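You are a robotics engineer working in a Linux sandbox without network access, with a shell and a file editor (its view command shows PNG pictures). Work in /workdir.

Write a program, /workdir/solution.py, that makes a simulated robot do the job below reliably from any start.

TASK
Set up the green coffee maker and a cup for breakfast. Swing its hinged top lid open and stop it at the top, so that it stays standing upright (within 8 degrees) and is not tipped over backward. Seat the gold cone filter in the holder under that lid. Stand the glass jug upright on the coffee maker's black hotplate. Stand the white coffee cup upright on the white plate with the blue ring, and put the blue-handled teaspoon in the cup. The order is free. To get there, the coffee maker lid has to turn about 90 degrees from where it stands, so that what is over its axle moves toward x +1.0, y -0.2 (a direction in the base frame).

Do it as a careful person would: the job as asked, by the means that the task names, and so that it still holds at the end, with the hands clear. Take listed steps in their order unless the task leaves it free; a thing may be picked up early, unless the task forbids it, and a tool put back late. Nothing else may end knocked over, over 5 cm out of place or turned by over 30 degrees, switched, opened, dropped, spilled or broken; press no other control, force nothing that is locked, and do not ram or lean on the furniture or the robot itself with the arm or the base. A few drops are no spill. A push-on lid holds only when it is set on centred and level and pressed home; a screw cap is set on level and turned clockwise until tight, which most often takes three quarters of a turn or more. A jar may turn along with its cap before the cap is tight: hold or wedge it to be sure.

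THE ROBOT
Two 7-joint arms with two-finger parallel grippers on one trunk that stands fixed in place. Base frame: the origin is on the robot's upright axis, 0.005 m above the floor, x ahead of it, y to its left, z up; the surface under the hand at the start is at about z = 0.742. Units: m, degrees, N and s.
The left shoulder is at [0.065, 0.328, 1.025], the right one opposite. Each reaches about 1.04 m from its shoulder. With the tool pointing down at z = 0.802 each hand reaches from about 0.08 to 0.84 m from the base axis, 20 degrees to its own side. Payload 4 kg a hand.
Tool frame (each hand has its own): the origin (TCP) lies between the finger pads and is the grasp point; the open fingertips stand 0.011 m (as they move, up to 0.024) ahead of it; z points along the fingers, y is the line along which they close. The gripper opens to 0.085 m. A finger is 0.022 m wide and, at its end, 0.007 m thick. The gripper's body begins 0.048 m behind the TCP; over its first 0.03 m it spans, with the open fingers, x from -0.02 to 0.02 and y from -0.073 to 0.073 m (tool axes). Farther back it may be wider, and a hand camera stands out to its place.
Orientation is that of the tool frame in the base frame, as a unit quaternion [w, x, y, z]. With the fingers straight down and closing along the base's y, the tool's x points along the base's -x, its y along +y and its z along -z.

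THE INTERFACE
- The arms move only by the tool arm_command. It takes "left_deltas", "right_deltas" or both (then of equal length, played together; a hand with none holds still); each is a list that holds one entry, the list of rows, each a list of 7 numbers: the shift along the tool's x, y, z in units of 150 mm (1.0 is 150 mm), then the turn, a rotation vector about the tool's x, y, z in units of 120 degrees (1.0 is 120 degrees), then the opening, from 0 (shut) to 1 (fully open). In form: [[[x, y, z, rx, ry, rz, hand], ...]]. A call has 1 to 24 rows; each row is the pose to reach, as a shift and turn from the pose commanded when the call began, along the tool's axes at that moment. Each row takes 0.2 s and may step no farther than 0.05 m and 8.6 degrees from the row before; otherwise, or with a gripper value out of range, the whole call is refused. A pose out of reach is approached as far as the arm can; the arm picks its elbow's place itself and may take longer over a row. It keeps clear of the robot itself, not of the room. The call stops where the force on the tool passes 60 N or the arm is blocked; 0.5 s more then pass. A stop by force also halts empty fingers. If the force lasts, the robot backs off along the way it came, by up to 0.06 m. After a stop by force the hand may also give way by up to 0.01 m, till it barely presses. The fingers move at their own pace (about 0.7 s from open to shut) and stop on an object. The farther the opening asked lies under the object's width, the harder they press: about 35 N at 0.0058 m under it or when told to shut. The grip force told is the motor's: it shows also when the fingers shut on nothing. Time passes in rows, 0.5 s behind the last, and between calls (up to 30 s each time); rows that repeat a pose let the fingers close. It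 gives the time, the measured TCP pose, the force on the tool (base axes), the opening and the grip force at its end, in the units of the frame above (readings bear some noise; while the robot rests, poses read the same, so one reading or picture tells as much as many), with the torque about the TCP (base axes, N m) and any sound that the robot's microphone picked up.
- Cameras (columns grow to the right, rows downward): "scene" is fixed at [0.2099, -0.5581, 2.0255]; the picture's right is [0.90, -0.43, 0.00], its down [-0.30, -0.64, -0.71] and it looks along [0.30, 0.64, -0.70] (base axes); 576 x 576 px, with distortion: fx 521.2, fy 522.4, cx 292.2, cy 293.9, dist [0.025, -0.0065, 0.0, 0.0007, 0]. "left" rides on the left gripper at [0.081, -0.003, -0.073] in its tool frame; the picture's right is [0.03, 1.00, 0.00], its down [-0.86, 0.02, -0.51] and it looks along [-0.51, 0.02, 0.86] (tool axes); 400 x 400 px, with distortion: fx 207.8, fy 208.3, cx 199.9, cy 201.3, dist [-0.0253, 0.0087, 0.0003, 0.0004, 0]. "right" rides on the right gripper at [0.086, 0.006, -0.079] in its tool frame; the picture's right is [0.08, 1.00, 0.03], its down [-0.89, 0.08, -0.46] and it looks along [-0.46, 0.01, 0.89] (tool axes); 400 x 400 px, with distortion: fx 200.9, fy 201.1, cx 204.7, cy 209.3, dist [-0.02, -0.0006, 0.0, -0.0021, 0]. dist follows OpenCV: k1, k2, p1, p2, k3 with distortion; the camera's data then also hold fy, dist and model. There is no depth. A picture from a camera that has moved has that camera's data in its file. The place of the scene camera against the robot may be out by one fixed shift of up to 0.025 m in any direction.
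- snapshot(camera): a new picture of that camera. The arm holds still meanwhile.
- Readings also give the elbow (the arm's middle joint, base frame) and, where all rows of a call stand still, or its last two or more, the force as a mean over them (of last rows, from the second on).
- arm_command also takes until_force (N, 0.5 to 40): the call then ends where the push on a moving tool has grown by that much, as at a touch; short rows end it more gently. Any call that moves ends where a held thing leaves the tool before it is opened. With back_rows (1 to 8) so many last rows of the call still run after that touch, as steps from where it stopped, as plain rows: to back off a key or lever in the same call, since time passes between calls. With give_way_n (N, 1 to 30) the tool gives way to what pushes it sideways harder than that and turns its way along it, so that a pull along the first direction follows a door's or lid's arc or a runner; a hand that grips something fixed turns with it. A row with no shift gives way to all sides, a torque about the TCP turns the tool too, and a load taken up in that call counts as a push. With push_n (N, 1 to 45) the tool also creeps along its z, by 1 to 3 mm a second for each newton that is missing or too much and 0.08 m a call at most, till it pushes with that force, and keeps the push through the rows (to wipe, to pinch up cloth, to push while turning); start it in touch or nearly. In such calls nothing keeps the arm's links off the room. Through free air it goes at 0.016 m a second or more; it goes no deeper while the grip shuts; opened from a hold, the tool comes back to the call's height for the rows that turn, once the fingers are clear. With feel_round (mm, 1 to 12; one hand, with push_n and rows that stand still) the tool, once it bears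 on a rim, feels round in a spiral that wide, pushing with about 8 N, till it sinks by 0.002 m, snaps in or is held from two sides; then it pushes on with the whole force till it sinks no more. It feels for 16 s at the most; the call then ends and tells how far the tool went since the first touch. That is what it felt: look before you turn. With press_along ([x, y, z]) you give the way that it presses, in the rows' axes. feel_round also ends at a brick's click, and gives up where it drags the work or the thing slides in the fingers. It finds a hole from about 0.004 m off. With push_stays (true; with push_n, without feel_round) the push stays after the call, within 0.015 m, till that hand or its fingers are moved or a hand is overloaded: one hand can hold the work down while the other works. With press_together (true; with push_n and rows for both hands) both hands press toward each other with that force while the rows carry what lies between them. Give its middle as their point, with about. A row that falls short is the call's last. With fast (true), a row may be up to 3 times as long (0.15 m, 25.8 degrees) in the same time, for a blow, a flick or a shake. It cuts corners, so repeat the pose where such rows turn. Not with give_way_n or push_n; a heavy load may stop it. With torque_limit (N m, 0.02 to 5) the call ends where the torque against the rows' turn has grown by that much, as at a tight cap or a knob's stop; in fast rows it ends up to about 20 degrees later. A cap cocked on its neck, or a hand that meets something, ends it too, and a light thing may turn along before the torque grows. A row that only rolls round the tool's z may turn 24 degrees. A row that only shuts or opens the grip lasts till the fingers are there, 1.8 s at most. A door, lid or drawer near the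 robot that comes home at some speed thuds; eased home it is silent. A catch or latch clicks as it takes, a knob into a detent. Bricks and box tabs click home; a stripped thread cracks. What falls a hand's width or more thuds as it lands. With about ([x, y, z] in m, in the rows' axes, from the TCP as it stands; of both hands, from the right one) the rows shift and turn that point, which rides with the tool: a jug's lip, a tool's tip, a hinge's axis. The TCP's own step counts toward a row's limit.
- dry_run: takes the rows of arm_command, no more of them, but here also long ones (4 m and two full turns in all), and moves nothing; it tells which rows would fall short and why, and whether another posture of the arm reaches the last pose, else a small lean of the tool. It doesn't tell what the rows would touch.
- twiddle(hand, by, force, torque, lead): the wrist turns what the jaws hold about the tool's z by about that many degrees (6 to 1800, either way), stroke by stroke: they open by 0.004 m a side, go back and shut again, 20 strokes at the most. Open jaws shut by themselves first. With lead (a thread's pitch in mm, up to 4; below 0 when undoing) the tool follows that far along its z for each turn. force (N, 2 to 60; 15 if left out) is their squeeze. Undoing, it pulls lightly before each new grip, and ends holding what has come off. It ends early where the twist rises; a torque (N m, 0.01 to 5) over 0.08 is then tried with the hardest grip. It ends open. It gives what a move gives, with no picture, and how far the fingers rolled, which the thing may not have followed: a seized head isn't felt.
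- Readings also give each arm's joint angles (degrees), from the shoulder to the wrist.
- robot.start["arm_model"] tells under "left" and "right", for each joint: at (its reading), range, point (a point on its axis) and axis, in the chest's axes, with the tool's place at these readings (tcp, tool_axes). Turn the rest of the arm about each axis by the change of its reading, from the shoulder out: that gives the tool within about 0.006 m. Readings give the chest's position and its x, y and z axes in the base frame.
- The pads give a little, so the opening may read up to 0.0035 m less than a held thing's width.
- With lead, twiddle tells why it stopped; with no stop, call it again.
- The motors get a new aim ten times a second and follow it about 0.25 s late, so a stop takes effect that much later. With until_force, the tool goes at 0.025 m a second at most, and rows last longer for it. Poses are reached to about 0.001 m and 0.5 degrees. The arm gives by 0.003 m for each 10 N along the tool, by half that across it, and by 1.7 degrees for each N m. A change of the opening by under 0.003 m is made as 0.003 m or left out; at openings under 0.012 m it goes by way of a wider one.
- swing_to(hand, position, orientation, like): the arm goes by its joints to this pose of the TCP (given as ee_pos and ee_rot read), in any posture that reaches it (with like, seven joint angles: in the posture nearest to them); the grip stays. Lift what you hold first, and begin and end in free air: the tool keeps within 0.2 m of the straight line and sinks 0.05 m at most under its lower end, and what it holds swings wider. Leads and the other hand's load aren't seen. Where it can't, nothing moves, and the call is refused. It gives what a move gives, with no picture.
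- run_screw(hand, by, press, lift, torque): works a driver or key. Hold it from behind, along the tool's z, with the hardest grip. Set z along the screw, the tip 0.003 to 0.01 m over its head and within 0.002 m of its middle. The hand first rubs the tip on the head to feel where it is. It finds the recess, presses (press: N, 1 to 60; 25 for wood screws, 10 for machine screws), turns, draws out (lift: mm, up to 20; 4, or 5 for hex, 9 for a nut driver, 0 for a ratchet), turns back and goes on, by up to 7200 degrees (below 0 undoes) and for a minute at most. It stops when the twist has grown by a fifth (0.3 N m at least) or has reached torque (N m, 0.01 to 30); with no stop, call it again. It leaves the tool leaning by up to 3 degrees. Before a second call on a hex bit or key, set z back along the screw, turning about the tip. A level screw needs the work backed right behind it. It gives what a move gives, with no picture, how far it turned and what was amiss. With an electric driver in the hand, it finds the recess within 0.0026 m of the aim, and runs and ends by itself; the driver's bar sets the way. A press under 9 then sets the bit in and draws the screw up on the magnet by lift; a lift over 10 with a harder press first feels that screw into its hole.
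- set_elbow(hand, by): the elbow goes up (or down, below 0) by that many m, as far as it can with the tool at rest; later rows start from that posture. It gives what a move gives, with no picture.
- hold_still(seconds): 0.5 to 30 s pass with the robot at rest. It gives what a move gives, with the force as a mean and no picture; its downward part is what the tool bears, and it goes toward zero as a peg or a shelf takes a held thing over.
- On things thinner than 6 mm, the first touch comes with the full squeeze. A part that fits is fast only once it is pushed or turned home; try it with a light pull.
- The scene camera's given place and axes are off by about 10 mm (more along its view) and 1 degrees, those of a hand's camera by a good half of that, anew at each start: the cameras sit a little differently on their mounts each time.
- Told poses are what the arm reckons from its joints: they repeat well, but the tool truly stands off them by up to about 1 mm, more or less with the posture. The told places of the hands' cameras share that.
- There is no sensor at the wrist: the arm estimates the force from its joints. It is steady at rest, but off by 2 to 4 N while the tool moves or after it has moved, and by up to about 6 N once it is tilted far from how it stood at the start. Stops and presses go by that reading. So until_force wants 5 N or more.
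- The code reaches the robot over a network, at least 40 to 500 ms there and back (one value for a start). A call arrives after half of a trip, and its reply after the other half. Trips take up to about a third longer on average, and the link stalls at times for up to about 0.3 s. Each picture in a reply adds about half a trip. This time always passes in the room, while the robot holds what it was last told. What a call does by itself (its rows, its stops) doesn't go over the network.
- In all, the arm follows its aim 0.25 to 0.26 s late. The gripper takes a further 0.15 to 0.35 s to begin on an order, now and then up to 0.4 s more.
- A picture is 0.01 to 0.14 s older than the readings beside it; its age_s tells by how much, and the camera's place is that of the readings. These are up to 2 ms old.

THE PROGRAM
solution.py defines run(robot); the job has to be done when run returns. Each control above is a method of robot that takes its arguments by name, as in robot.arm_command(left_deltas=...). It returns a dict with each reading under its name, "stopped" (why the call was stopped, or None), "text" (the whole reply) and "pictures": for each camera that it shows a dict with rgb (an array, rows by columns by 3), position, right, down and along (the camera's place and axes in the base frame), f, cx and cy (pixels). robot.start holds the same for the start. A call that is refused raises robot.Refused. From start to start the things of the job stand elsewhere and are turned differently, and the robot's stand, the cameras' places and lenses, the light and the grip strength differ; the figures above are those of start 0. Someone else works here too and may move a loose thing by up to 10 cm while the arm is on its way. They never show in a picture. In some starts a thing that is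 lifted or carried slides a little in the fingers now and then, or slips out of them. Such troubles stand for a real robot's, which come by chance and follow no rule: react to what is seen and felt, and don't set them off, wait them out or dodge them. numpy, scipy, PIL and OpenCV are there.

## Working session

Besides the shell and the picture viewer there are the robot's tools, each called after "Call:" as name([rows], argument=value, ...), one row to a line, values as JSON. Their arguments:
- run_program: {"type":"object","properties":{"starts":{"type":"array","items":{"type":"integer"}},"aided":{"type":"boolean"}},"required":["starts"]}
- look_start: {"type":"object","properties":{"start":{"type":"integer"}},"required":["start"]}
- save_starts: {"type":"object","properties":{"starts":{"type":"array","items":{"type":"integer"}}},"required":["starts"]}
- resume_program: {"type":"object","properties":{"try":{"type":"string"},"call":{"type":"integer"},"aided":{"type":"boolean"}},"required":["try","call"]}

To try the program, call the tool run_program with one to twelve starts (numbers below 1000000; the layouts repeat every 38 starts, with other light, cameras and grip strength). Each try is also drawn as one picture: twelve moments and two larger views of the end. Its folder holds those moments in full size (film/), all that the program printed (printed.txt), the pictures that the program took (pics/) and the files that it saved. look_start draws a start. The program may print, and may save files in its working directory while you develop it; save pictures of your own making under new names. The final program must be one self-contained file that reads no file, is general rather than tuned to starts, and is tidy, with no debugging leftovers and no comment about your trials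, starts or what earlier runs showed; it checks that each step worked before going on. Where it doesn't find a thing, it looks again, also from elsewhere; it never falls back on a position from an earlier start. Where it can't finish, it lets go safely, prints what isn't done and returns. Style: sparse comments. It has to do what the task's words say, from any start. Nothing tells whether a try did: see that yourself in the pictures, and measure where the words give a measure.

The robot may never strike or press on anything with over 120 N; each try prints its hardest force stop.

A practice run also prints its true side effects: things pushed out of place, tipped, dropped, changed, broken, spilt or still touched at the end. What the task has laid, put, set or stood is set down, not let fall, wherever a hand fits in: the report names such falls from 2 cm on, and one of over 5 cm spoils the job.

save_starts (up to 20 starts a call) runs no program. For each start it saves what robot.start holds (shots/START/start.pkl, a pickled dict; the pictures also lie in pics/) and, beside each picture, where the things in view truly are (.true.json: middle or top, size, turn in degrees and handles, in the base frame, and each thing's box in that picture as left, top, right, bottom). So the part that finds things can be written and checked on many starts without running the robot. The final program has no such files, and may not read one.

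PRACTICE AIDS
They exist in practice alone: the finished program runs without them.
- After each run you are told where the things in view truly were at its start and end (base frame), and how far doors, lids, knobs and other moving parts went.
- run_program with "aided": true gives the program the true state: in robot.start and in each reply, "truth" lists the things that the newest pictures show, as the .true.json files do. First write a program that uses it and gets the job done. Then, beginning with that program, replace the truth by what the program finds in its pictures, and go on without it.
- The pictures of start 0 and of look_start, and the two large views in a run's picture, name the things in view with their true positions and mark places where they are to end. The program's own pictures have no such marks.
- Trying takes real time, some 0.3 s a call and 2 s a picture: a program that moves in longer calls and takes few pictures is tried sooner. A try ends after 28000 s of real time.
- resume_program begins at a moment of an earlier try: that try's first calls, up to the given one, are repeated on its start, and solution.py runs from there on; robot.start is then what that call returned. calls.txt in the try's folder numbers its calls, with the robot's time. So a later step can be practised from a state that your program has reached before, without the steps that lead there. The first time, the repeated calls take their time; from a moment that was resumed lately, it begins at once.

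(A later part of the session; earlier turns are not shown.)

```bash
cd /workdir; ls; ls runs | tail -15; ls runs/020_start108; head -150 runs/020_start108/log.txt | cut -c1-220
```

```text
dev
pics
runs
shots
solution.py
start0
019_start94
019_start95
019_start96
019_start97
019_start98
020_start100
020_start101
020_start102
020_start103
020_start104
020_start105
020_start106
020_start107
020_start108
020_start99
calls.txt
film
film.png
log.txt
pics
printed.txt
shots.pkl
solution.py
swings.pkl
  11.7 see 0-5 maker NONE 0.31 0.4s
  16.9 see 0-8 mak 0.38 e2 0.7s
  52.0 see 0-13 mak 0.55 e2 0.8s
  52.0 lid 0.0 sup 0.35 true -0.0 1.3s
  52.0 see 0-13 bot 0.59 e rol 0.70 e pla 0.75 e1 jug 0.80 e1 fil 0.66 e2 cup NONE 0.04 spo 0.71 e1 mak 0.62 e2 lid? 0.35 e 6.3s
  52.0 lid -0.3 sup 0.36 true -0.0 0.3s
  52.0 see 14-16 mak 0.50 e2 lid 0.36 e t0 pla 0.73 e1 jug 0.67 e1 fil 0.54 e2 cup 0.45 e40 spo 0.50 e1 2.7s
  52.0 plan jug ('right', np.float64(1.3), [-16.0, 40.0, -75.0, 127.0, -7.0, -23.0, 46.0]) 0.1s
  72.2  grip r 0.05 0.0505 
  79.6 see 17-19 mak 0.44 e2 pla 0.64 e1 jug 0.83 e1 fil 0.67 e59 cup 0.55 e40 spo 0.52 e66 t5 2.4s
  79.6 !! jug: the filter has been moved
  84.4  move r [0.3853, 0.053, 1.0772] off 1.1 F [-2.2, -2.4, 0.6] w 0.0505   
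  90.3 lid -0.3 sup 0.35 true -0.0 0.4s
  90.3 see 20-22 mak 0.52 e2 lid? 0.35 e t0 pla 0.74 e1 jug 0.67 e1 fil 0.54 e1 cup 0.44 e40 spo 0.49 e1 3.4s
 131.7 lid -0.4 sup 0.48 true -0.0 1.0s
 131.7 see 23-31 mak 0.73 e1 lid 0.48 e t0 pla 0.87 e1 jug 0.82 e1 fil 0.68 e2 cup 0.71 e1 spo 0.79 e1 3.9s
 131.7 plan jug ('right', np.float64(1.3), [-17.0, 40.0, -75.0, 127.0, -7.0, -23.0, 47.0]) 0.2s
 137.9  grip r 0.05 0.0505 
 149.0 see 32-34 mak 0.44 e1 pla 0.66 e2 jug 0.82 e1 fil 0.66 e59 cup 0.53 e40 spo 0.48 e66 2.5s
 149.0 !! jug: the filter has been moved
 153.9  move r [0.386, 0.0528, 1.0779] off 0.6 F [-0.1, 0.2, 1.7] w 0.0505   
 159.8 lid -0.4 sup 0.34 true -0.0 0.4s
 159.8 see 35-37 mak 0.52 e1 lid? 0.34 e t0 pla 0.74 e1 jug 0.67 e1 fil 0.53 e2 cup 0.45 e40 spo 0.50 e1 3.6s
 201.6 lid -0.4 sup 0.47 true -0.0 1.0s
 201.6 see 38-46 mak 0.73 e1 lid 0.47 e t0 pla 0.88 e1 jug 0.83 e1 fil 0.67 e2 cup 0.70 e1 spo 0.79 e1 4.2s
 201.6 plan jug ('right', np.float64(1.4), [-16.0, 53.0, -77.0, 133.0, -1.0, -38.0, 53.0]) 0.6s
 208.5  grip r 0.05 0.0505 
 218.4 see 47-49 mak 0.42 e1 pla 0.71 e2 jug 0.78 e0 fil 0.36 e1 cup 0.46 e58 t82 spo? 0.34 e1 2.8s
 218.4 !! jug: the cup has been moved
 223.6  move r [0.3848, 0.0468, 1.0602] off 0.9 F [-0.1, 0.1, 1.6] w 0.0505   
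 230.2 lid -0.4 sup 0.31 true -0.0 0.4s
 230.2 see 50-52 mak 0.52 e1 lid? 0.31 e t0 pla 0.75 e1 jug 0.66 e1 fil 0.52 e1 cup 0.39 e58 t80 spo 0.48 e1 3.5s
 271.9 lid -0.3 sup 0.46 true -0.0 0.9s
 271.9 see 53-61 mak 0.73 e1 lid 0.46 e t0 pla 0.89 e1 jug 0.83 e1 fil 0.67 e2 cup 0.71 e1 spo 0.79 e1 3.9s
 271.9 plan jug ('right', np.float64(1.3), [-17.0, 40.0, -75.0, 127.0, -6.0, -23.0, 47.0]) 0.1s
 278.0  grip r 0.05 0.0505 
 288.0 see 62-64 mak 0.44 e1 pla 0.65 e2 jug 0.82 e1 fil 0.68 e59 cup 0.52 e40 spo 0.49 e67 2.3s
 288.0 !! jug: the filter has been moved
 292.7  move r [0.3864, 0.0526, 1.0782] off 0.8 F [-1.1, -0.8, 2.7] w 0.0505   
 298.6 lid -0.3 sup 0.28 true -0.0 0.4s
 298.6 see 65-67 mak 0.53 e1 lid? 0.28 e t0 pla 0.74 e1 jug 0.65 e1 fil 0.53 e1 cup 0.44 e40 spo 0.52 e1 3.3s
 339.9 lid -0.4 sup 0.47 true -0.0 0.9s
 339.9 see 68-76 mak 0.74 e1 lid 0.47 e t0 pla 0.88 e1 jug 0.82 e1 fil 0.68 e2 cup 0.70 e1 spo 0.78 e1 3.7s
 339.9 plan jug ('right', np.float64(1.3), [-17.0, 40.0, -75.0, 127.0, -6.0, -23.0, 47.0]) 1.5s
 347.3  grip r 0.05 0.0505 
 358.4 see 77-79 mak 0.43 e1 pla 0.65 e1 jug 0.83 e1 fil 0.69 e59 cup? 0.26 e1 spo 0.48 e66 2.4s
 358.4 !! jug: the filter has been moved
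 363.2  move r [0.3867, 0.0525, 1.0782] off 0.3 F [-1.0, -2.6, 1.8] w 0.0502   
 369.2 lid -0.4 sup 0.33 true -0.0 0.4s
 369.2 see 80-82 mak 0.51 e1 lid? 0.33 e t0 pla 0.74 e1 jug 0.66 e1 fil 0.52 e1 cup 0.43 e0 spo 0.49 e1 3.6s
 410.9 lid -0.3 sup 0.48 true -0.0 1.0s
 410.9 see 83-91 mak 0.72 e1 lid 0.48 e t0 pla 0.88 e1 jug 0.82 e1 fil 0.67 e2 cup 0.69 e1 spo 0.79 e1 2.4s
 416.5  grip r 0 0.0 
 419.8 !! ROWS right False [  5. -10.  16. 109.  89. -86. -60.] [ 14.   4.  -7. 111.  40. -88. -24.]
 422.1  move r [0.3761, 0.0054, 1.5296] off 0.9 F [-1.1, 1.0, 6.9] w 0.0   
 422.1 !! ROWS right False [ 21.   4.   0. 111.  39. -89. -24.] [ 25.  17. -29. 113. -10. -90.  13.]
 424.3  move r [0.474, 0.0348, 1.466] off 0.8 F [-2.8, 0.1, 6.3] w 0.0   
 430.9  move r [0.5305, 0.1011, 1.1864] off 1.0 F [-3.2, -3.0, 4.4] w 0.0 8  
 449.2  move r [0.7924, 0.0924, 1.4654] off 0.7 F [-2.6, 0.6, 4.3] w 0.0 20  
 450.9  move r [0.7293, 0.078, 1.4551] off 1.1 F [-1.4, -0.5, 5.2] w 0.0   
 450.9 !! ROWS right False [ 20.  33. -44.  62. -57. -46.  85.] [ 20.  10. -15.  77. -47.  -6.  78.]
 452.8  move r [0.6498, 0.0312, 1.496] off 0.7 F [1.0, -1.1, 5.0] w 0.0   
 458.8 lid 89.0 sup 0.26 true 89.7 0.3s
 458.8 see 92-94 mak 0.47 e1 lid? 0.26 e t89 pla 0.72 e2 jug 0.68 e1 fil 0.52 e2 cup 0.42 e2 spo 0.51 e1 3.4s
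 498.4 lid 90.5 sup 0.44 true 89.7 0.9s
 498.4 see 95-103 mak 0.71 e2 lid 0.44 e t91 pla 0.88 e1 jug 0.83 e1 fil 0.69 e2 cup 0.73 e1 spo 0.77 e1 2.2s
 498.4 plan filter ('left', np.float64(0.4), [30.0, 24.0, 5.0, 90.0, -52.0, 57.0, 91.0]) 0.2s
 503.7  grip l 0.04 0.0403 
 508.2 see 104-106 mak 0.56 e74 pla 0.63 e1 jug 0.56 e2 fil 0.65 e1 cup 0.50 e1 spo 0.49 e1 2.2s
 508.2 !! filter: the maker has been moved
 512.8  move l [0.4659, -0.05, 1.1041] off 1.4 F [1.4, -0.5, -0.3] w 0.0403   
 517.0 lid 90.5 sup 0.27 true 89.7 0.3s
 517.0 see 107-109 mak 0.48 e2 lid? 0.27 e t91 pla 0.69 e1 jug 0.67 e1 fil 0.53 e1 cup 0.44 e1 spo 0.51 e1 3.2s
 558.1 lid 90.3 sup 0.45 true 89.7 1.0s
 558.1 see 110-118 mak 0.71 e2 lid 0.45 e t90 pla 0.89 e1 jug 0.79 e1 fil 0.71 e2 cup 0.72 e1 spo 0.77 e1 2.4s
 558.1 plan filter ('left', np.float64(0.4), [30.0, 24.0, 5.0, 90.0, -52.0, 57.0, 91.0]) 0.2s
 562.8  grip l 0.04 0.0403 
 567.3 see 119-121 mak 0.55 e74 pla 0.65 e1 jug 0.54 e2 fil 0.66 e1 cup 0.48 e1 spo 0.51 e1 2.8s
 567.3 !! filter: the maker has been moved
 572.4  move l [0.4659, -0.0495, 1.1045] off 0.6 F [1.6, 0.0, -0.2] w 0.0403   
 576.8 lid 90.3 sup 0.26 true 89.7 0.4s
 576.8 see 122-124 mak 0.47 e2 lid? 0.26 e t90 pla 0.72 e1 jug 0.66 e1 fil 0.53 e1 cup 0.45 e1 spo 0.52 e1 3.4s
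 617.9 lid 90.6 sup 0.44 true 89.7 1.0s
 617.9 see 125-133 mak 0.70 e1 lid 0.44 e t91 pla 0.89 e1 jug 0.80 e1 fil 0.71 e2 cup 0.72 e1 spo 0.76 e1 2.4s
 617.9 plan filter ('left', np.float64(0.4), [30.0, 24.0, 5.0, 90.0, -52.0, 57.0, 91.0]) 0.2s
 622.6  grip l 0.04 0.0403 
 627.6 see 134-136 mak 0.55 e74 pla 0.64 e1 jug 0.55 e1 fil 0.65 e1 cup 0.49 e1 spo 0.50 e1 2.4s
 627.6 !! filter: the maker has been moved
 632.4  move l [0.4655, -0.0502, 1.104] off 0.9 F [0.4, 1.0, 1.0] w 0.0403   
 636.7 lid 90.6 sup 0.28 true 89.7 0.3s
 636.7 see 137-139 mak 0.47 e2 lid? 0.28 e t91 pla 0.72 e1 jug 0.68 e1 fil 0.52 e1 cup 0.44 e1 spo 0.50 e1 3.5s
 678.1 lid 88.0 sup 0.44 true 89.7 1.1s
 678.1 see 140-148 mak 0.70 e2 lid 0.44 e t88 pla 0.89 e1 jug 0.79 e1 fil 0.70 e2 cup 0.71 e1 spo 0.77 e1 2.5s
 678.1 plan filter ('left', np.float64(0.4), [30.0, 24.0, 5.0, 90.0, -52.0, 57.0, 91.0]) 0.2s
 682.9  grip l 0.04 0.0403 
 688.0 see 149-151 mak 0.56 e74 pla 0.65 e1 jug 0.56 e1 fil 0.65 e1 cup 0.50 e2 spo 0.48 e1 2.3s
 688.0 !! filter: the maker has been moved
 692.6  move l [0.4655, -0.0501, 1.1041] off 1.0 F [2.0, 0.8, 1.1] w 0.0403   
 697.0 lid 88.0 sup 0.27 true 89.7 0.3s
 697.0 see 152-154 mak 0.48 e1 lid? 0.27 e t88 pla 0.73 e1 jug 0.68 e1 fil 0.52 e1 cup 0.42 e1 spo 0.52 e1 3.2s
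 738.0 lid 90.7 sup 0.45 true 89.7 0.9s
 738.0 see 155-163 mak 0.71 e2 lid 0.45 e t91 pla 0.89 e1 jug 0.79 e1 fil 0.70 e2 cup 0.73 e1 spo 0.76 e1 2.3s
 738.0 plan filter ('left', np.float64(0.4), [30.0, 24.0, 5.0, 90.0, -52.0, 57.0, 91.0]) 0.1s
 742.6  grip l 0.04 0.0403 
 746.9 see 164-166 mak 0.56 e74 pla 0.65 e1 jug 0.57 e1 fil 0.65 e1 cup 0.48 e1 spo 0.48 e1 2.4s
 746.9 !! filter: the maker has been moved
 751.6  move l [0.4656, -0.05, 1.1039] off 1.0 F [2.3, 1.2, 1.3] w 0.0403   
 755.9 lid 90.7 sup 0.27 true 89.7 0.3s
 755.9 see 167-169 mak 0.47 e2 lid? 0.27 e t91 pla 0.71 e1 jug 0.68 e1 fil 0.52 e1 cup 0.43 e1 spo 0.51 e1 3.4s
 797.1 lid 90.3 sup 0.45 true 89.7 1.0s
 797.1 see 170-178 mak 0.71 e2 lid 0.45 e t90 pla 0.89 e1 jug 0.79 e1 fil 0.70 e2 cup 0.73 e1 spo 0.77 e1 2.4s
 797.1 plan cup ('right', 0.0, [-11.0, 38.0, -48.0, 91.0, 55.0, 29.0, -37.0]) 0.3s
 802.9  grip r 0.085 0.0851 
 808.5 see 179-181 mak 0.54 e2 pla 0.75 e1 jug 0.67 e1 fil 0.51 e64 t2 cup 0.70 e0 spo 0.65 e2 1.3s
 808.5 !! cup: the filter has been moved
 812.1  move r [0.6496, -0.1153, 1.0433] off 0.6 F [0.2, -2.1, 0.3] w 0.0851   
 817.9 lid 90.3 sup 0.28 true 89.7 0.4s
 817.9 see 182-184 mak 0.48 e2 lid? 0.28 e t90 pla 0.74 e1 jug 0.67 e1 fil 0.53 e2 cup 0.42 e1 spo 0.50 e1 3.6s
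 859.0 lid 90.3 sup 0.44 true 89.7 0.9s
 859.0 see 185-193 mak 0.69 e1 lid 0.44 e t90 pla 0.88 e1 jug 0.80 e1 fil 0.71 e2 cup 0.62 e1 spo 0.82 e1 2.3s
 859.0 plan cup ('right', 0.0, [-11.0, 37.0, -47.0, 91.0, 54.0, 28.0, -36.0]) 0.2s
 863.7  grip r 0.085 0.0851 
 869.3 see 194-196 mak 0.54 e1 pla 0.72 e1 jug 0.71 e1 fil 0.47 e60 cup 0.70 e0 spo 0.64 e2 1.2s
 869.3 !! cup: the filter has been moved
 872.9  move r [0.6498, -0.1141, 1.0442] off 0.8 F [-2.7, -2.7, -1.0] w 0.0851   
 878.6 lid 90.3 sup 0.27 true 89.7 0.4s
 878.6 see 197-199 mak 0.48 e1 lid? 0.27 e t90 pla 0.75 e1 jug 0.68 e1 fil 0.54 e1 cup 0.45 e1 spo 0.51 e1 3.6s
 919.8 lid 90.5 sup 0.46 true 89.7 0.9s
 919.8 see 200-208 mak 0.69 e2 lid 0.46 e t91 pla 0.88 e1 jug 0.79 e1 fil 0.71 e2 cup 0.62 e1 spo 0.82 e1 2.3s
 919.8 plan cup ('right', 0.0, [-11.0, 37.0, -48.0, 91.0, 55.0, 29.0, -37.0]) 0.5s
 924.8  grip r 0.085 0.0851 
 930.4 see 209-211 mak 0.55 e2 pla 0.71 e1 jug 0.71 e1 fil 0.47 e60 cup 0.69 e0 spo 0.63 e2 1.3s
 930.4 !! cup: the filter has been moved
 933.9  move r [0.6497, -0.1144, 1.0439] off 0.6 F [-0.9, -1.2, -1.5] w 0.0851   
 939.7 lid 90.5 sup 0.29 true 89.7 0.3s
 939.7 see 212-214 mak 0.47 e2 lid? 0.29 e t91 pla 0.75 e1 jug 0.67 e1 fil 0.52 e1 cup 0.44 e1 spo 0.50 e1 3.3s
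 980.7 lid 90.4 sup 0.46 true 89.7 1.0s
 980.7 see 215-223 mak 0.69 e2 lid 0.46 e t90 pla 0.88 e1 jug 0.79 e1 fil 0.71 e2 cup 0.61 e1 spo 0.81 e1 2.4s
 980.7 plan cup ('right', 0.0, [-10.0, 37.0, -47.0, 91.0, 54.0, 28.0, -36.0]) 0.2s
 985.5  grip r 0.085 0.0851 
 991.0 see 224-226 mak 0.53 e2 pla 0.75 e1 jug 0.72 e1 fil 0.48 e60 cup 0.71 e0 spo 0.64 e2 1.2s
 991.0 !! cup: the filter has been moved
 994.5  move r [0.6492, -0.114, 1.0432] off 0.5 F [-1.8, -2.8, 0.3] w 0.0851   
1000.3 lid 90.4 sup 0.28 true 89.7 0.4s
1000.3 see 227-229 mak 0.48 e2 lid? 0.28 e t90 pla 0.75 e1 jug 0.68 e1 fil 0.53 e1 cup 0.44 e1 spo 0.51 e1 3.4s
1041.4 lid 90.3 sup 0.46 true 89.7 0.9s
1041.4 see 230-238 mak 0.69 e2 lid 0.46 e t90 pla 0.88 e1 jug 0.79 e1 fil 0.71 e2 cup 0.63 e1 spo 0.82 e1 2.2s
1041.4 plan cup ('right', 0.0, [12.0, 38.0, -15.0, 68.0, 9.0, 51.0, 0.0]) 0.2s
1046.0  grip r 0.085 0.0851 
1051.6 see 239-241 mak 0.49 e2 pla 0.54 e1 jug 0.81 e2 fil 0.48 e60 cup 0.69 e1 spo 0.60 e3 1.3s
```

```bash
cd /workdir/dev; wc -l src/*; cat src/h_scene*; cat build.sh
```

```text
   72 src/a_head.py
  165 src/b_cam.py
  165 src/c_kin.py
   84 src/d_things.py
   87 src/e1_looks.py
  231 src/e2_find.py
  299 src/f_body.py
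  193 src/g_plans.py
  123 src/h_scene.py
  270 src/i_job.py
 1689 total


# ---------------------------------------------------------------- what is known of the scene

class Scene:
    SURE, LIKELY = 0.55, 0.35
    LOOSE = ("plate", "jug", "filter", "cup", "spoon")
    TIPPED = {"jug": (34, 96), "filter": (70,), "cup": (62, 86)}

    def __init__(self):
        self.things, self.unsure, self.safe_spots = {}, {"maker", "lid", *self.LOOSE}, []
        self.level, self.lid_angle = 0.9, 0.0  # a kitchen worktop's usual height, until it is measured

    def grounds(self, views, name):
        others = {other: thing for other, thing in self.things.items() if other != name}
        return [backdrop(view, others) for view in views if view.camera.tint is not None]

    def searched(self, name, grounds, tilts=()):
        grid, allowed = level_grid(self.level, STEP), 1
        if name != "maker":
            u, v, _ = np.moveaxis((grid - self.things["maker"].pose[0]) @ self.things["maker"].pose[1], -1, 0)
            allowed = (np.abs(u + 0.04) < 0.3) & (np.abs(v + 0.06) < 0.35)
        size = self.things["plate"].size if name in ("plate", "cup", "spoon") and "plate" in self.things else 1.0
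        found = search(name, size, grounds, grid, allowed, tilts)
        return max(found, key=lambda thing: thing.support + thing.score - 0.25 * self.clashes(name, thing))

    def clashes(self, name, thing):
        solids = [solid for other in self.things.keys() - {name} for solid in solids_of(other, self.things[other]).values()]
        return name == "spoon" and clearance(placed(balls_of(name, thing), thing.pose), solids) < -0.015

    def homes(self, name):
        """The poses that the thing can have where it belongs."""
        maker, upright = self.things["maker"], turn(UP, yaw_of(self.things[name].pose))
        if name in ("jug", "filter"):
            return [(in_maker(maker, 0, 0, HOTPLATE_HEIGHT if name == "jug" else HOLDER_SEAT), upright)]
        if name == "cup" and "plate" in self.things:
            middle = self.things["plate"].pose[0] + UP * PLATE_FLOOR * self.things["plate"].size
            return [(middle + off, upright) for off in (0, *circle(0.018, 0, 6), *circle(0.035, 0, 12))]
        if name == "spoon" and "cup" in self.things:
            return [spoon_pose(self.things["cup"], 0.015, 0.007, azimuth, 48) for azimuth in range(0, 360, 15)]
        return []

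    def fits(self, name, grounds):
        """Fits where the thing was, where it belongs, and anywhere on the worktop: upright, propped up or tipped."""
        known = self.things.get(name)
        if known:
            kept = fit(name, known, grounds, freedoms_at(known.pose))
            turned = fit(name, spun(name, kept, grounds), grounds, freedoms_at(known.pose)) if name in ROUND else kept
            yield turned if turned.support > kept.support + 0.04 else kept
            homes = [fit(name, Thing(pose=pose, size=known.size), grounds, freedoms_at(pose), (6, 3))
                     for pose in self.homes(name)]
            yield from sorted(homes, key=lambda thing: -thing.support)[:1]
        found = self.searched(name, grounds)
        yield found
        if name in WAYS:
            yield fit(name, found, grounds, FREE, (6, 5, 4, 3))
        if name in self.TIPPED:
            yield self.searched(name, grounds, self.TIPPED[name])

    def update(self, views, names):
        for name in names:
            if name == "lid":
                self.update_lid(views)
            else:
                self.update_thing(views, name)

    def update_thing(self, views, name):
        known, best = self.things.get(name), None
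        for found in self.fits(name, self.grounds(views, name)):
            if best is None or found.support > max(best.support + 0.1, 0.45):
                best = found
            if best.support > self.SURE:
                break
        vars(self).setdefault("last", {})[name] = best  # DEV
        if best.support < self.LIKELY:
            self.unsure.add(name)
            return
        self.unsure.discard(name)
        if name != "maker":
            self.things[name] = best
        elif known is None or len(views) > 5 or differs(best.pose, known.pose, 0.008, 4):
            self.things[name] = best
            self.set_lid(self.lid_angle)

    def drop(self, name):
        thing = self.things[name]
        thing.pose = at(thing.pose[0], self.level), turn(UP, yaw_of(thing.pose))
        self.unsure.add(name)

    def set_lid(self, angle):
        self.lid_angle = angle
        self.things["lid"] = Thing(pose=lid_pose(self.things["maker"], angle), size=1.0)

    def update_lid(self, views):
        maker, grounds = self.things["maker"], self.grounds(views, "lid")
        lids = [Thing(pose=lid_pose(maker, angle), size=1.0) for angle in range(0, 101, 5)]
        best = max((fit("lid", lid, grounds, HINGED, (6, 3)) for lid in lids), key=lambda lid: lid.support)
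        self.last["lid"] = best  # DEV
        self.unsure.add("lid")
        if best.support > self.LIKELY:
            self.unsure.discard("lid")
            self.set_lid(float(np.degrees(rotvec(maker.pose[1].T @ best.pose[1])[1])))

    def done(self, name):
        if self.unsure & {name, GOALS[name][0]}:
            return False
        if name == "lid":
            return abs(self.lid_angle - 90) < 5
        pose, base = self.things[name].pose, self.things[GOALS[name][0]]
        if name == "spoon":
            bowl = pose[0] + 0.35 * SPOON_LENGTH * base.size * pose[1][:, 0]
            return apart(bowl, base.pose[0]) < 0.022 and bowl[2] - base.pose[0][2] < 0.04 and tilt_of(base.pose) < 8
        home, leeway = self.homes(name)[0][0], 0.025 if name == "cup" else 0.012
        return apart(pose[0], home) < leeway and abs(pose[0][2] - home[2]) < 0.005 and tilt_of(pose) < 6


def freedoms_at(pose):
    return LEVEL if tilt_of(pose) < 0.1 else FREE


GOALS = {"jug": ("maker", "the jug is to stand on the hotplate"), "lid": ("maker", "the lid is to stand upright"),
         "filter": ("maker", "the filter is to sit in its holder"), "cup": ("plate", "the cup is to stand on the plate"),
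         "spoon": ("cup", "the spoon is to be in the cup")}
#!/bin/bash
cd /workdir/dev
if [ "$1" = final ]; then cat src/*.py | grep -v '# DEV' > ../solution.py; else cat src/*.py tail.py $1 > ../solution.py; fi
python -m py_compile ../solution.py && wc -l ../solution.py; rm -rf ../__pycache__
```

```bash
cd /workdir/dev; cat src/i_job*
```

```text
# ---------------------------------------------------------------- the job

class Job:
    REST = {"left": (np.array([0.30, 0.36, 1.25]), tool_frame(-35, 55)),
            "right": (np.array([0.33, -0.36, 1.25]), tool_frame(40, 55))}
    # Places to look from: hand, point in the maker's frame, azimuth and lean. The last shows the raised lid.
    VANTAGES = [("left", (-0.21, 0.16, 0.26), -80, 30), ("left", (-0.22, 0.19, 0.27), -50, 70),
                ("right", (-0.1, -0.32, 0.27), 75, 30), ("right", (-0.04, -0.25, 0.27), 10, 35),
                ("right", (-0.12, -0.3, 0.27), 25, 68), ("right", (-0.08, -0.2, 0.42), 38, 100)]
    WATCHED = ("maker", "lid", *Scene.LOOSE)
    AFTER = {"filter": "lid", "spoon": "cup"}

    def __init__(self, robot):
        self.body, self.scene = Body(robot), Scene()
        self.things, self.planner = self.scene.things, Planner(self.body, self.scene)
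        self.plan, self.trail = None, []

    def rest(self, hands=HANDS):
        for hand in hands:
            for _ in range(3):
                with contextlib.suppress(Failed):
                    if not differs(self.body.pose(hand), self.REST[hand], 0.02, 8) or self.planner.go(hand, self.REST[hand]):
                        break
                self.body.move(hand, [shifted(backed(self.body.pose(hand), 0.04), 0.04 * UP)], 0.01, until_force=8)

    def glance(self):
        return [self.body.view(camera) for camera in CAMERAS]

    def tour(self, vantages, stray=0.0):
        """Views from the vantages, or from near them, with the hands that are free."""
        views = []
        for hand, stops in itertools.groupby(vantages, lambda vantage: vantage[0]):
            if self.plan and self.plan.hand == hand:
                continue
            for _, point, azimuth, lean in stops:
                for spread in (stray, 0.02, 0.03, 0.04, 0.05):
                    off = self.planner.random.uniform(-spread, spread, 4)
                    pose = point + off[:3], tool_frame(azimuth + 300 * off[3], lean)
                    if self.planner.go(hand, compose(self.things["maker"].pose, pose)):
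                        views.append(self.body.view(hand))
                        break
            self.rest([hand])
        return views

    def find_maker(self):
        """Looks from the resting places, then higher and lower; returns the views taken."""
        views = [self.body.view(camera, self.body.robot.start) for camera in CAMERAS]
        for lean in (0, -15, 15):
            for hand in HANDS:
                self.planner.go(hand, compose(self.REST[hand], (np.zeros(3), turn([0, 1, 0], lean))))
            views += self.glance()
            with contextlib.suppress(Failed):
                self.scene.level = calibrate(views, self.scene.level)
                self.scene.update(views, ["maker"])
            if "maker" in self.things:
                return views
        raise Failed("the coffee maker is not found")

    def survey(self):
        scene = self.scene
        views = self.find_maker() + self.tour(self.VANTAGES[:-1])
        scene.level = calibrate(views, scene.level)
        self.things.clear()
        scene.update(views, ["maker"])
        self.require("maker")
        scene.update(views, ["bottle", "roll", *scene.LOOSE, "maker", "lid"])
        if scene.unsure.intersection(self.WATCHED):
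            self.look(self.WATCHED)
        scene.safe_spots = [self.things[name].pose[0] for name in ("plate", "jug", "filter") if name in self.things]

    def look(self, needed):
        """Brings the scene up to date, looking from elsewhere too if a needed thing is not made out."""
        scene, views = self.scene, self.glance()
        names = [name for name in self.WATCHED if not (self.trail and name in (self.plan.name, "lid"))]
        scene.update(views, names)
        for stray in (0.0, 0.05):
            if scene.unsure.intersection(needed):
                scene.update(self.tour(self.VANTAGES, stray) + self.glance(), names)
        return views

    def require(self, *names):
        for name in self.scene.unsure.intersection(names):
            raise Stuck(f"the {name} is not made out")

    def open_lid(self):
        body, scene = self.body, self.scene
        if scene.lid_angle > 90:
            raise Stuck("it is tipped over backward")
        plan = self.planner.lift_lid()
        if plan is None:
            raise Stuck("no arm can follow it")
        body.grip(plan.hand, 0)
        self.approach(plan, plan.arc)
        scene.unsure.add("lid")
        if body.move(plan.hand, plan.arc[:1], 0.01, until_force=8):
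            raise Failed("the fingers meet something on the way")
        if body.move(plan.hand, plan.arc[1:], 0.012, until_force=20):
            raise Failed("the fingers meet too much resistance")
        scene.set_lid(plan.angle)

    def approach(self, plan, poses):
        self.planner.travel(plan.hand, plan.posture)
        if not self.planner.can_follow(plan, poses):
            raise Failed("the arm has come in a posture that cannot go on")
        self.plan = plan

    def confirm(self, planned):
        """Looks whether everything is still where it was when the plan was made."""
        scene, name = self.scene, self.plan.name
        scene.update(self.glance(), ["maker", *scene.LOOSE])
        for other, pose in planned.items():
            if apart(self.things[other].pose[0], pose[0]) > 0.012:
                raise Failed(f"the {other} has been moved")
        thing = self.things[name]
        if self.plan.part == "wall":
            thing.pose = thing.pose[0], aligned(planned[name][1], thing.pose[1][:, 2])
        if name in scene.unsure or differs(thing.pose, planned[name], 0.012, 8):
            raise Failed("it is no longer as it was")

    def take(self, plan):
        """Reaches for the thing in stages, seeing each time that it is still there, and grips it."""
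        body, name, hand = self.body, plan.name, plan.hand
        planned = {other: thing.pose for other, thing in self.things.items()}
        body.grip(hand, plan.opening)
        self.approach(plan, [compose(planned[name], plan.grip), *tool_poses(plan.route, plan.grip)])
        for gap in (0.025, 0.0):
            self.confirm(planned)
            self.reach(hand, backed(compose(self.things[name].pose, plan.grip), gap), to_touch=name == "spoon" and gap == 0)
        self.confirm(planned)
        width = body.grip(hand, 0)
        if abs(width - plan.width) > 0.003 + 0.06 * plan.width:
            body.grip(hand, plan.opening)
            raise Failed(f"the fingers close to {width:.3f} m instead of {plan.width:.3f} m")
        self.trail = [body.pose(hand)]
        plan.grip = compose(inverse(self.things[name].pose), body.pose(hand))

    def reach(self, hand, pose, to_touch):
        """With to_touch, the fingers feel for the surface under a flat thing and then rise enough to close."""
        self.body.move(hand, [backed(pose, 0.004), shifted(pose, -0.006 * UP)] if to_touch else [pose], 0.005, until_force=7)
        if differs(self.body.pose(hand), pose, 0.008 if to_touch else 0.004, 4):
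            raise Failed("the fingers meet something on the way")
        if to_touch:
            self.body.move(hand, [shifted(self.body.pose(hand), 0.0025 * UP)])

    def lead(self, poses, step, **guard):
        """Takes the held thing through the poses; returns why it stopped short, or None."""
        body, plan = self.body, self.plan
        for pose in poses:
            stopped = body.move(plan.hand, [compose(pose, plan.grip)], step, **guard)
            self.trail.append(body.pose(plan.hand))
            self.things[plan.name].pose = compose(self.trail[-1], inverse(plan.grip))
            if body.width(plan.hand) < plan.width / 2 or "left the tool" in (stopped or ""):
                self.trail = []
                self.scene.drop(plan.name)
                body.grip(plan.hand, plan.opening)
                raise Failed("it has slipped out of the fingers")
            if stopped:
                return stopped
        return None

    def line_up(self, routes):
        """Looks how the thing sits in the fingers and where its goal is, till it is ready to land."""
        scene, plan = self.scene, self.plan
        for _ in range(4):
            views = self.look(plan.route.onto[:1])
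            self.require(*plan.route.onto[:1])
            held = fit(plan.name, self.things[plan.name], scene.grounds(views, plan.name), sliding(plan.grip), (8, 6, 4, 3))
            if held.support > scene.LIKELY and differs(held.pose, self.things[plan.name].pose, 0.005, 3):
                self.things[plan.name], plan.grip = held, compose(inverse(held.pose), self.body.pose(plan.hand))
            plan.route = self.planner.onward(plan, routes())
            ready = not differs(self.things[plan.name].pose, plan.route.landing[0], 0.02, 12)
            if self.lead(plan.route.landing[:1], 0.015):
                break
            if ready:
                return
        raise Failed("it cannot be lined up")

    def land(self):
        """Lowers the thing till it is felt to bear; tells whether it is then where it should be."""
        *near, end = self.plan.route.landing
        if self.lead(near[1:], 0.005, until_force=8):
            return False
        self.lead([end, shifted(end, -0.006 * UP)], 0.003, until_force=6)
        return not differs(self.things[self.plan.name].pose, end, 0.012, 8)

    def transfer(self, plan, routes):
        self.take(plan)
        if self.lead([*plan.route.way, plan.route.landing[0]], 0.02):
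            raise Failed("something is in its way")
        for _ in range(3):
            self.line_up(routes)
            gate = len(self.trail)
            if self.land():
                self.things[plan.name].pose = plan.route.landing[-1]
                self.trail = self.trail[-1:]
                return
            self.retrace(gate)
        raise Failed("it does not go into its place")

    def retrace(self, kept):
        while len(self.trail) > kept:
            self.trail.pop()
            self.body.move(self.plan.hand, self.trail[-1:], 0.01, until_force=7 if len(self.trail) == 1 else 20)

    def withdraw(self):
        """Puts back what has not been landed, lets go and backs off."""
        if self.trail:
            self.retrace(1)
            self.body.grip(self.plan.hand, self.plan.opening)
        if self.plan:
            self.body.move(self.plan.hand, [backed(self.body.pose(self.plan.hand), HOVER)], 0.015)
        self.plan, self.trail = None, []

    def slide(self, plan):
        """Presses on a flat thing and draws it over the worktop."""
        self.take(plan)
        self.trail, thing, pose = [], self.things[plan.name], self.body.pose(plan.hand)
        poses = [pose] * 5 + [shifted(pose, plan.route.landing[-1][0] - thing.pose[0])]
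        self.body.move(plan.hand, poses, 0.008, push_n=8, press_along=(-UP @ pose[1]).tolist())
        thing.pose = plan.route.landing[-1]

    def put(self, name):
        """Takes the thing to its place or, if no hand can from where it is, makes it handier."""
        if plan := self.planner.to_place(name):
            self.transfer(plan, lambda: WAYS[name][1](self.things))
        elif not (plan := self.planner.to_handier(name)):
            raise Stuck("no hand can take it from where it is")
        elif plan.width:
            self.transfer(plan, lambda: [plan.route])
        else:
            self.slide(plan)

    def attempt(self, name):
        """Tries one step; tells whether it is worth going on with this thing."""
        hopeful = True
        try:
            self.require(name, GOALS[name][0])
            self.open_lid() if name == "lid" else self.put(name)
        except (Failed, self.body.robot.Refused) as trouble:
            print(f"{name}: {trouble}")
            self.planner.failures[name] += 1
            hopeful = not isinstance(trouble, Stuck)
        self.withdraw()
        self.rest()
        self.look(self.WATCHED)
        return hopeful

    def is_due(self, name):
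        return not self.scene.done(name) and (name not in self.AFTER or self.scene.done(self.AFTER[name]))

    def work(self):
        self.survey()
        for name in [*GOALS] * 3:
            for _ in range(5):
                if not (self.is_due(name) and self.attempt(name)):
                    break


def run(robot):
    job = Job(robot)
    for stage in (job.work, job.withdraw, job.rest):
        try:
            stage()
        except Exception as trouble:
            import traceback; traceback.print_exc()  # DEV
            print(f"Cannot go on: {trouble}")
    missing = [words for name, (_, words) in GOALS.items() if not job.scene.done(name)]
    print("Not done: " + "; ".join(missing) if missing else "All done.")
```

```bash
cd /workdir/dev; cat src/b_cam.py; cat lib.py; cat sh.py
```

```text
# ---------------------------------------------------------------- cameras

class View:
    """A picture; all views of one camera share its mount correction (turn, shift) and its tint."""

    def __init__(self, picture, camera):
        self.camera, self.maps = camera, None
        self.rgb = np.asarray(picture["rgb"], np.float32)
        self.told_axes = np.array([picture[k] for k in ("right", "down", "along")], float)
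        self.told_place = np.array(picture["position"], float)
        self.focal = np.array([picture["f"], picture.get("fy", picture["f"])])
        self.middle = np.array([picture["cx"], picture["cy"]])
        self.dist = np.array(picture.get("dist", np.zeros(5)), float)
        self.clear = np.ones(self.rgb.shape[:2], np.uint8)

    def hide_balls(self, balls):
        for pixel, depth, radius in zip(self.project(balls[:, :3]), self.depth(balls[:, :3]), balls[:, 3]):
            if depth > 0.08:
                cv2.circle(self.clear, pixel.astype(int).tolist(), int(radius * self.focal[0] / depth) + 2, 0, -1)

    def hide_fingers(self, tool, width):
        p, R = tool
        tip, gap = fingertip(width), width / 2
        for side in (-1, 1):
            pad = itertools.product((-0.017, 0.017), (gap - 0.007, gap + 0.02), (tip + 0.004, tip - 0.045))
            link = itertools.product((-0.024, 0.024), (gap - 0.012, gap + 0.045), (tip - 0.036, -0.06))
            for corners in (pad, link):
                pixels = self.project(p + (np.array(list(corners)) * [1, side, 1]) @ R.T)
                cv2.fillConvexPoly(self.clear, cv2.convexHull(pixels.astype(np.int32)), 0)

    def frame(self):
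        mount = self.camera.mount
        return cv2.Rodrigues(mount[:3])[0] @ self.told_axes, self.told_place + mount[3:] @ self.told_axes

    @property
    def place(self):
        return self.frame()[1]

    def depth(self, points):
        axes, place = self.frame()
        return (points - place) @ axes[2]

    def distort(self, x, y):
        k1, k2, p1, p2, k3 = self.dist
        r = np.minimum(x * x + y * y, 3.0)
        gain = 1 + r * (k1 + r * (k2 + r * k3))
        return np.stack([x * gain + 2 * p1 * x * y + p2 * (r + 2 * x * x),
                         y * gain + p1 * (r + 2 * y * y) + 2 * p2 * x * y], -1)

    def project(self, points):
        axes, place = self.frame()
        q = (points - place) @ axes.T
        depth = np.maximum(q[..., 2], 1e-4)
        x, y = np.clip(q[..., 0] / depth, -9, 9), np.clip(q[..., 1] / depth, -9, 9)
        return self.distort(x, y) * self.focal + self.middle

    def rays(self, pixels):
        seen = (pixels - self.middle) / self.focal
        true = seen.copy()
        for _ in range(4):
            true += seen - self.distort(true[..., 0], true[..., 1])
        return np.concatenate([true, np.ones_like(true[..., :1])], -1) @ self.frame()[0]

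    def on_level(self, pixels, z):
        rays, place = self.rays(pixels), self.place
        return place + rays * (z - place[2]) / rays[..., 2:]

    def sample(self, points, image=None):
        """Colours at a 2-D array of points, and whether each is in view."""
        pixels = self.project(points).astype(np.float32)
        image = self.rgb if image is None else image
        colours = cv2.remap(image, pixels, None, cv2.INTER_LINEAR, borderMode=cv2.BORDER_REPLICATE)
        return colours, cv2.remap(self.clear, pixels, None, cv2.INTER_NEAREST) > 0


def fingertip(width):
    """How far the fingertips stand ahead of the TCP."""
    return float(np.interp(width, [0, 0.02, 0.04, 0.06, 0.075, 0.085], [0.024, 0.0235, 0.0215, 0.018, 0.0143, 0.011]))


def level_grid(z, step):
    """Points at one height over the area that the hands can work in."""
    x, y = np.meshgrid(np.arange(0.2, 0.95, step), np.arange(-0.42, 0.5, step))
    return np.stack([x, y, np.full_like(x, z)], -1)


def blur(image, sigma):
    return cv2.GaussianBlur(image, (0, 0), sigma)


def pick(image, pixels):
    x, y = np.round(pixels).astype(int).T
    return image[np.clip(y, 0, image.shape[0] - 1), np.clip(x, 0, image.shape[1] - 1)]


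def texture_matches(views, z, reach):
    """Pairs of pixels that show the same bit of the speckled worktop."""
    step, half = 0.002, 12
    grid = level_grid(z, step)
    maps = []
    for view in views:
        rgb, clear = view.sample(grid)
        grey = np.log(rgb.mean(-1) + 10)
        band = blur(grey, 0.8) - blur(grey, 3.5)
        rough = blur(np.abs(band), 2.5)
        speckled = (clear & (rough > 0.02) & (rough < 0.2)).astype(np.float32)
        maps.append((band / (rough + 0.03) * clear, cv2.blur(speckled, (2 * half, 2 * half)) > 0.9))
    edge = half + reach
    spots = list(itertools.product(range(edge, grid.shape[0] - edge, 14), range(edge, grid.shape[1] - edge, 14)))
    matches = []
    for i, j in itertools.combinations(range(len(views)), 2):
        (a, good_a), (b, good_b) = maps[i], maps[j]
        here, shifts = [], []
        for r, c in spots:
            if not (good_a[r, c] and good_b[r, c]):
                continue
            alike = cv2.matchTemplate(b[r - edge:r + edge + 1, c - edge:c + edge + 1],
                                      a[r - half:r + half + 1, c - half:c + half + 1], cv2.TM_CCOEFF_NORMED)
            _, best, _, (x, y) = cv2.minMaxLoc(alike)
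            if best < 0.6 or min(x, y) == 0 or max(x, y) == 2 * reach:
                continue
            shift = [x - reach + peak_offset(*alike[y, x - 1:x + 2]), y - reach + peak_offset(*alike[y - 1:y + 2, x]), 0]
            alike[max(y - 3, 0):y + 4, max(x - 3, 0):x + 4] = 0
            if alike.max() < best - 0.25:
                here.append(grid[r, c])
                shifts.append(shift)
        if len(here) >= 4:
            here = np.array(here)
            matches.append((views[i], views[j], views[i].project(here), views[j].project(here + np.array(shifts) * step)))
    return matches


def peak_offset(before, peak, after):
    return 0.5 * (after - before) / np.maximum(2 * peak - before - after, 1e-9)


def calibrate(views, z):
    """Corrects the cameras' mounts so that all views agree on the worktop; returns its height."""
    cameras = list({view.camera.name: view.camera for view in views}.values())
    mounts = [camera.mount for camera in cameras]
    spread = np.tile([0.012] * 3 + [0.006] * 3, len(mounts))
    for reach in (24, 6):
        matches = texture_matches(views, z, reach)
        if sum(len(m[2]) for m in matches) < 60:
            raise Failed("the worktop is not made out")

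        def misfit(x):
            for k, mount in enumerate(mounts):
                mount[:] = x[6 * k:6 * k + 6]
            gaps = [(a.on_level(pa, x[-1]) - b.on_level(pb, x[-1]))[:, :2].ravel() for a, b, pa, pb in matches]
            gaps = np.concatenate(gaps) / 0.0007
            return np.concatenate([np.sign(gaps) * np.sqrt(np.log1p(gaps ** 2)), x[:-1] / spread])

        x = least_squares(misfit, np.append(np.concatenate(mounts), z), x_scale=0.01, max_nfev=40).x
        misfit(x)
        z = x[-1]
    for camera in cameras:
        colours = [pick(blur(view.rgb, 2), pixels)
                   for a, b, pa, pb in matches for view, pixels in ((a, pa), (b, pb)) if view.camera is camera]
        camera.tint = np.median(np.log(np.vstack(colours) + 8), 0) if colours else None
    for view in views:
        view.maps = None
    return z
import glob,pickle
for f in sorted(glob.glob('/workdir/dev/src/*.py')): exec(compile(open(f).read(),f,'exec'))
def from_quat(q): return Rot.from_quat([q[1],q[2],q[3],q[0]]).as_matrix()
def load_old(run):
    S=pickle.load(open(run+'/shots.pkl','rb')); M={k:np.zeros(6) for k in ('left','right','scene')}
    V=[]
    for s in S:
        c=s['cam']; l=s['last']
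        V.append(View(s,c,M[c]) if c=='scene' else View(s,c,M[c],(np.array(l[c+'_ee_pos']),from_quat(l[c+'_ee_rot'])),l[c+'_grip_width']))
    return V
import os,builtins,io,contextlib
def load(run):
    run='/workdir/runs/'+run
    S=pickle.load(open(run+'/shots.pkl','rb')); M={k:Thing(name=k,mount=np.zeros(6),tint=None) for k in ('left','right','scene')}
    V=[]
    for s in S:
        v=View.__new__(View); vars(v).update(s); v.rgb=v.rgb.astype(np.float32); v.camera=M[v.cam]; v.maps=None; V.append(v)
        for h,(pose,w) in v.hands.items():
            if h!=v.cam: v.hide_balls(placed(hand_balls(w),pose))
    f=run+'/cal2.pkl'
    if not os.path.exists(f):
        n=[v.tag in('start','survey') for v in V].index(False)
        z=calibrate(V[:n],.9)
        pickle.dump((M,z),open(f,'wb'))
    m,z=pickle.load(open(f,'rb'))
    for k in M: vars(M[k]).update(vars(m[k]))
    return V,z
RUNS=[os.path.basename(os.path.dirname(f)) for f in sorted(glob.glob('/workdir/runs/0[01][71]_start*/shots.pkl'))]
def true_things(v):
    t=v.truth; o={}; sc=t['side plate']['size'][0]/.183 if 'side plate' in t else 1
    h=t.get('coffee maker hotplate'); l=t.get('coffee maker lid')
    if h and l:
        o['maker']=standing(np.array(h['top'])-UP*.03,bearing(np.array(l['pivot'])-h['top']),lid=l['now'],size=1)
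        o['lid']=Thing(pose=lid_pose(o['maker'],l['now']),size=1)
    for n,k in (('jug','coffee jug'),('filter','coffee filter'),('cup','coffee cup'),('plate','side plate'),('spoon','teaspoon')):
        x=t.get(k)
        if not x or x['tilt']>3: continue
        p=at(x['centre'],x['centre'][2]-x['size'][2]/2); s=x['size']
        if n in('jug','cup'): p=p-heading(x['yaw'])*(s[0]-s[1])/2*(.9 if n=='cup' else 1)
        o[n]=standing(p,x['yaw'],size=sc if n in('cup','plate','spoon') else 1)
    return o
from mont import montage
def show(g,name,t,size=450,reach=3):
    v=g.view; sp,no,de,i,o=outline(g,name,t); m=edge_matches(g,name,t,reach)
    al=v.project(t.pose[0]+t.size*LOOKS[name].corners@t.pose[1].T); lo,hi=np.clip(al.min(0),0,len(v.rgb)),np.clip(al.max(0),0,len(v.rgb)); c=(lo+hi)/2; w=(hi-lo).max()*1.15+12; k=size/w
    im=np.clip(cv2.warpAffine(v.rgb,np.array([[k,0,size/2-k*c[0]],[0,k,size/2-k*c[1]]]),(size,size),flags=cv2.INTER_CUBIC)*1.2,0,255).astype(np.uint8)
    if len(m):
        play=.8+.001*v.focal[0]/np.median(de)
        for s,n,r in zip(sp,no,m):
            a=((s-c)*k+size/2).astype(int).tolist(); b=((s+n*r[0]*play-c)*k+size/2).astype(int).tolist()
            col=(0,0,255) if r[1]<.4 else (0,255,255) if abs(r[0])<.9 else (255,0,0)
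            cv2.circle(im,a,2,col,-1)
            if r[1]>=.4: cv2.line(im,a,b,col,1)
    return im
def standing(place, yaw=0.0, **more):
    return Thing(pose=(np.asarray(place, float), turn(UP, yaw)), **more)
def load2(run):
    """views of a run of the full program, with the final camera corrections"""
    V=[]
    for s in pickle.load(open('/workdir/runs/'+run+'/shots.pkl','rb')):
        v=View.__new__(View); vars(v).update(s); v.rgb=v.rgb.astype(np.float32); v.maps=None; V.append(v)
    return V
# sh.py name size run:a-b ...  overlays of the logged fits
from lib import *
import sys
ims=[];lab=[];name=sys.argv[1];size=int(sys.argv[2])
for arg in sys.argv[3:]:
    run,r=arg.split(':'); a,b=map(int,r.split('-')); V=load2(run)
    vs=V[a:b+1]; th=vs[-1].things; s=Scene(); s.things=th; s.level=vs[-1].level
    for g in s.grounds(vs,name): ims.append(show(g,name,th[name],size)); lab.append('%s %d'%(run[-2:],g.view.number))
montage(ims,'a.png',max(3,1500//size//3*3),size,lab)
```

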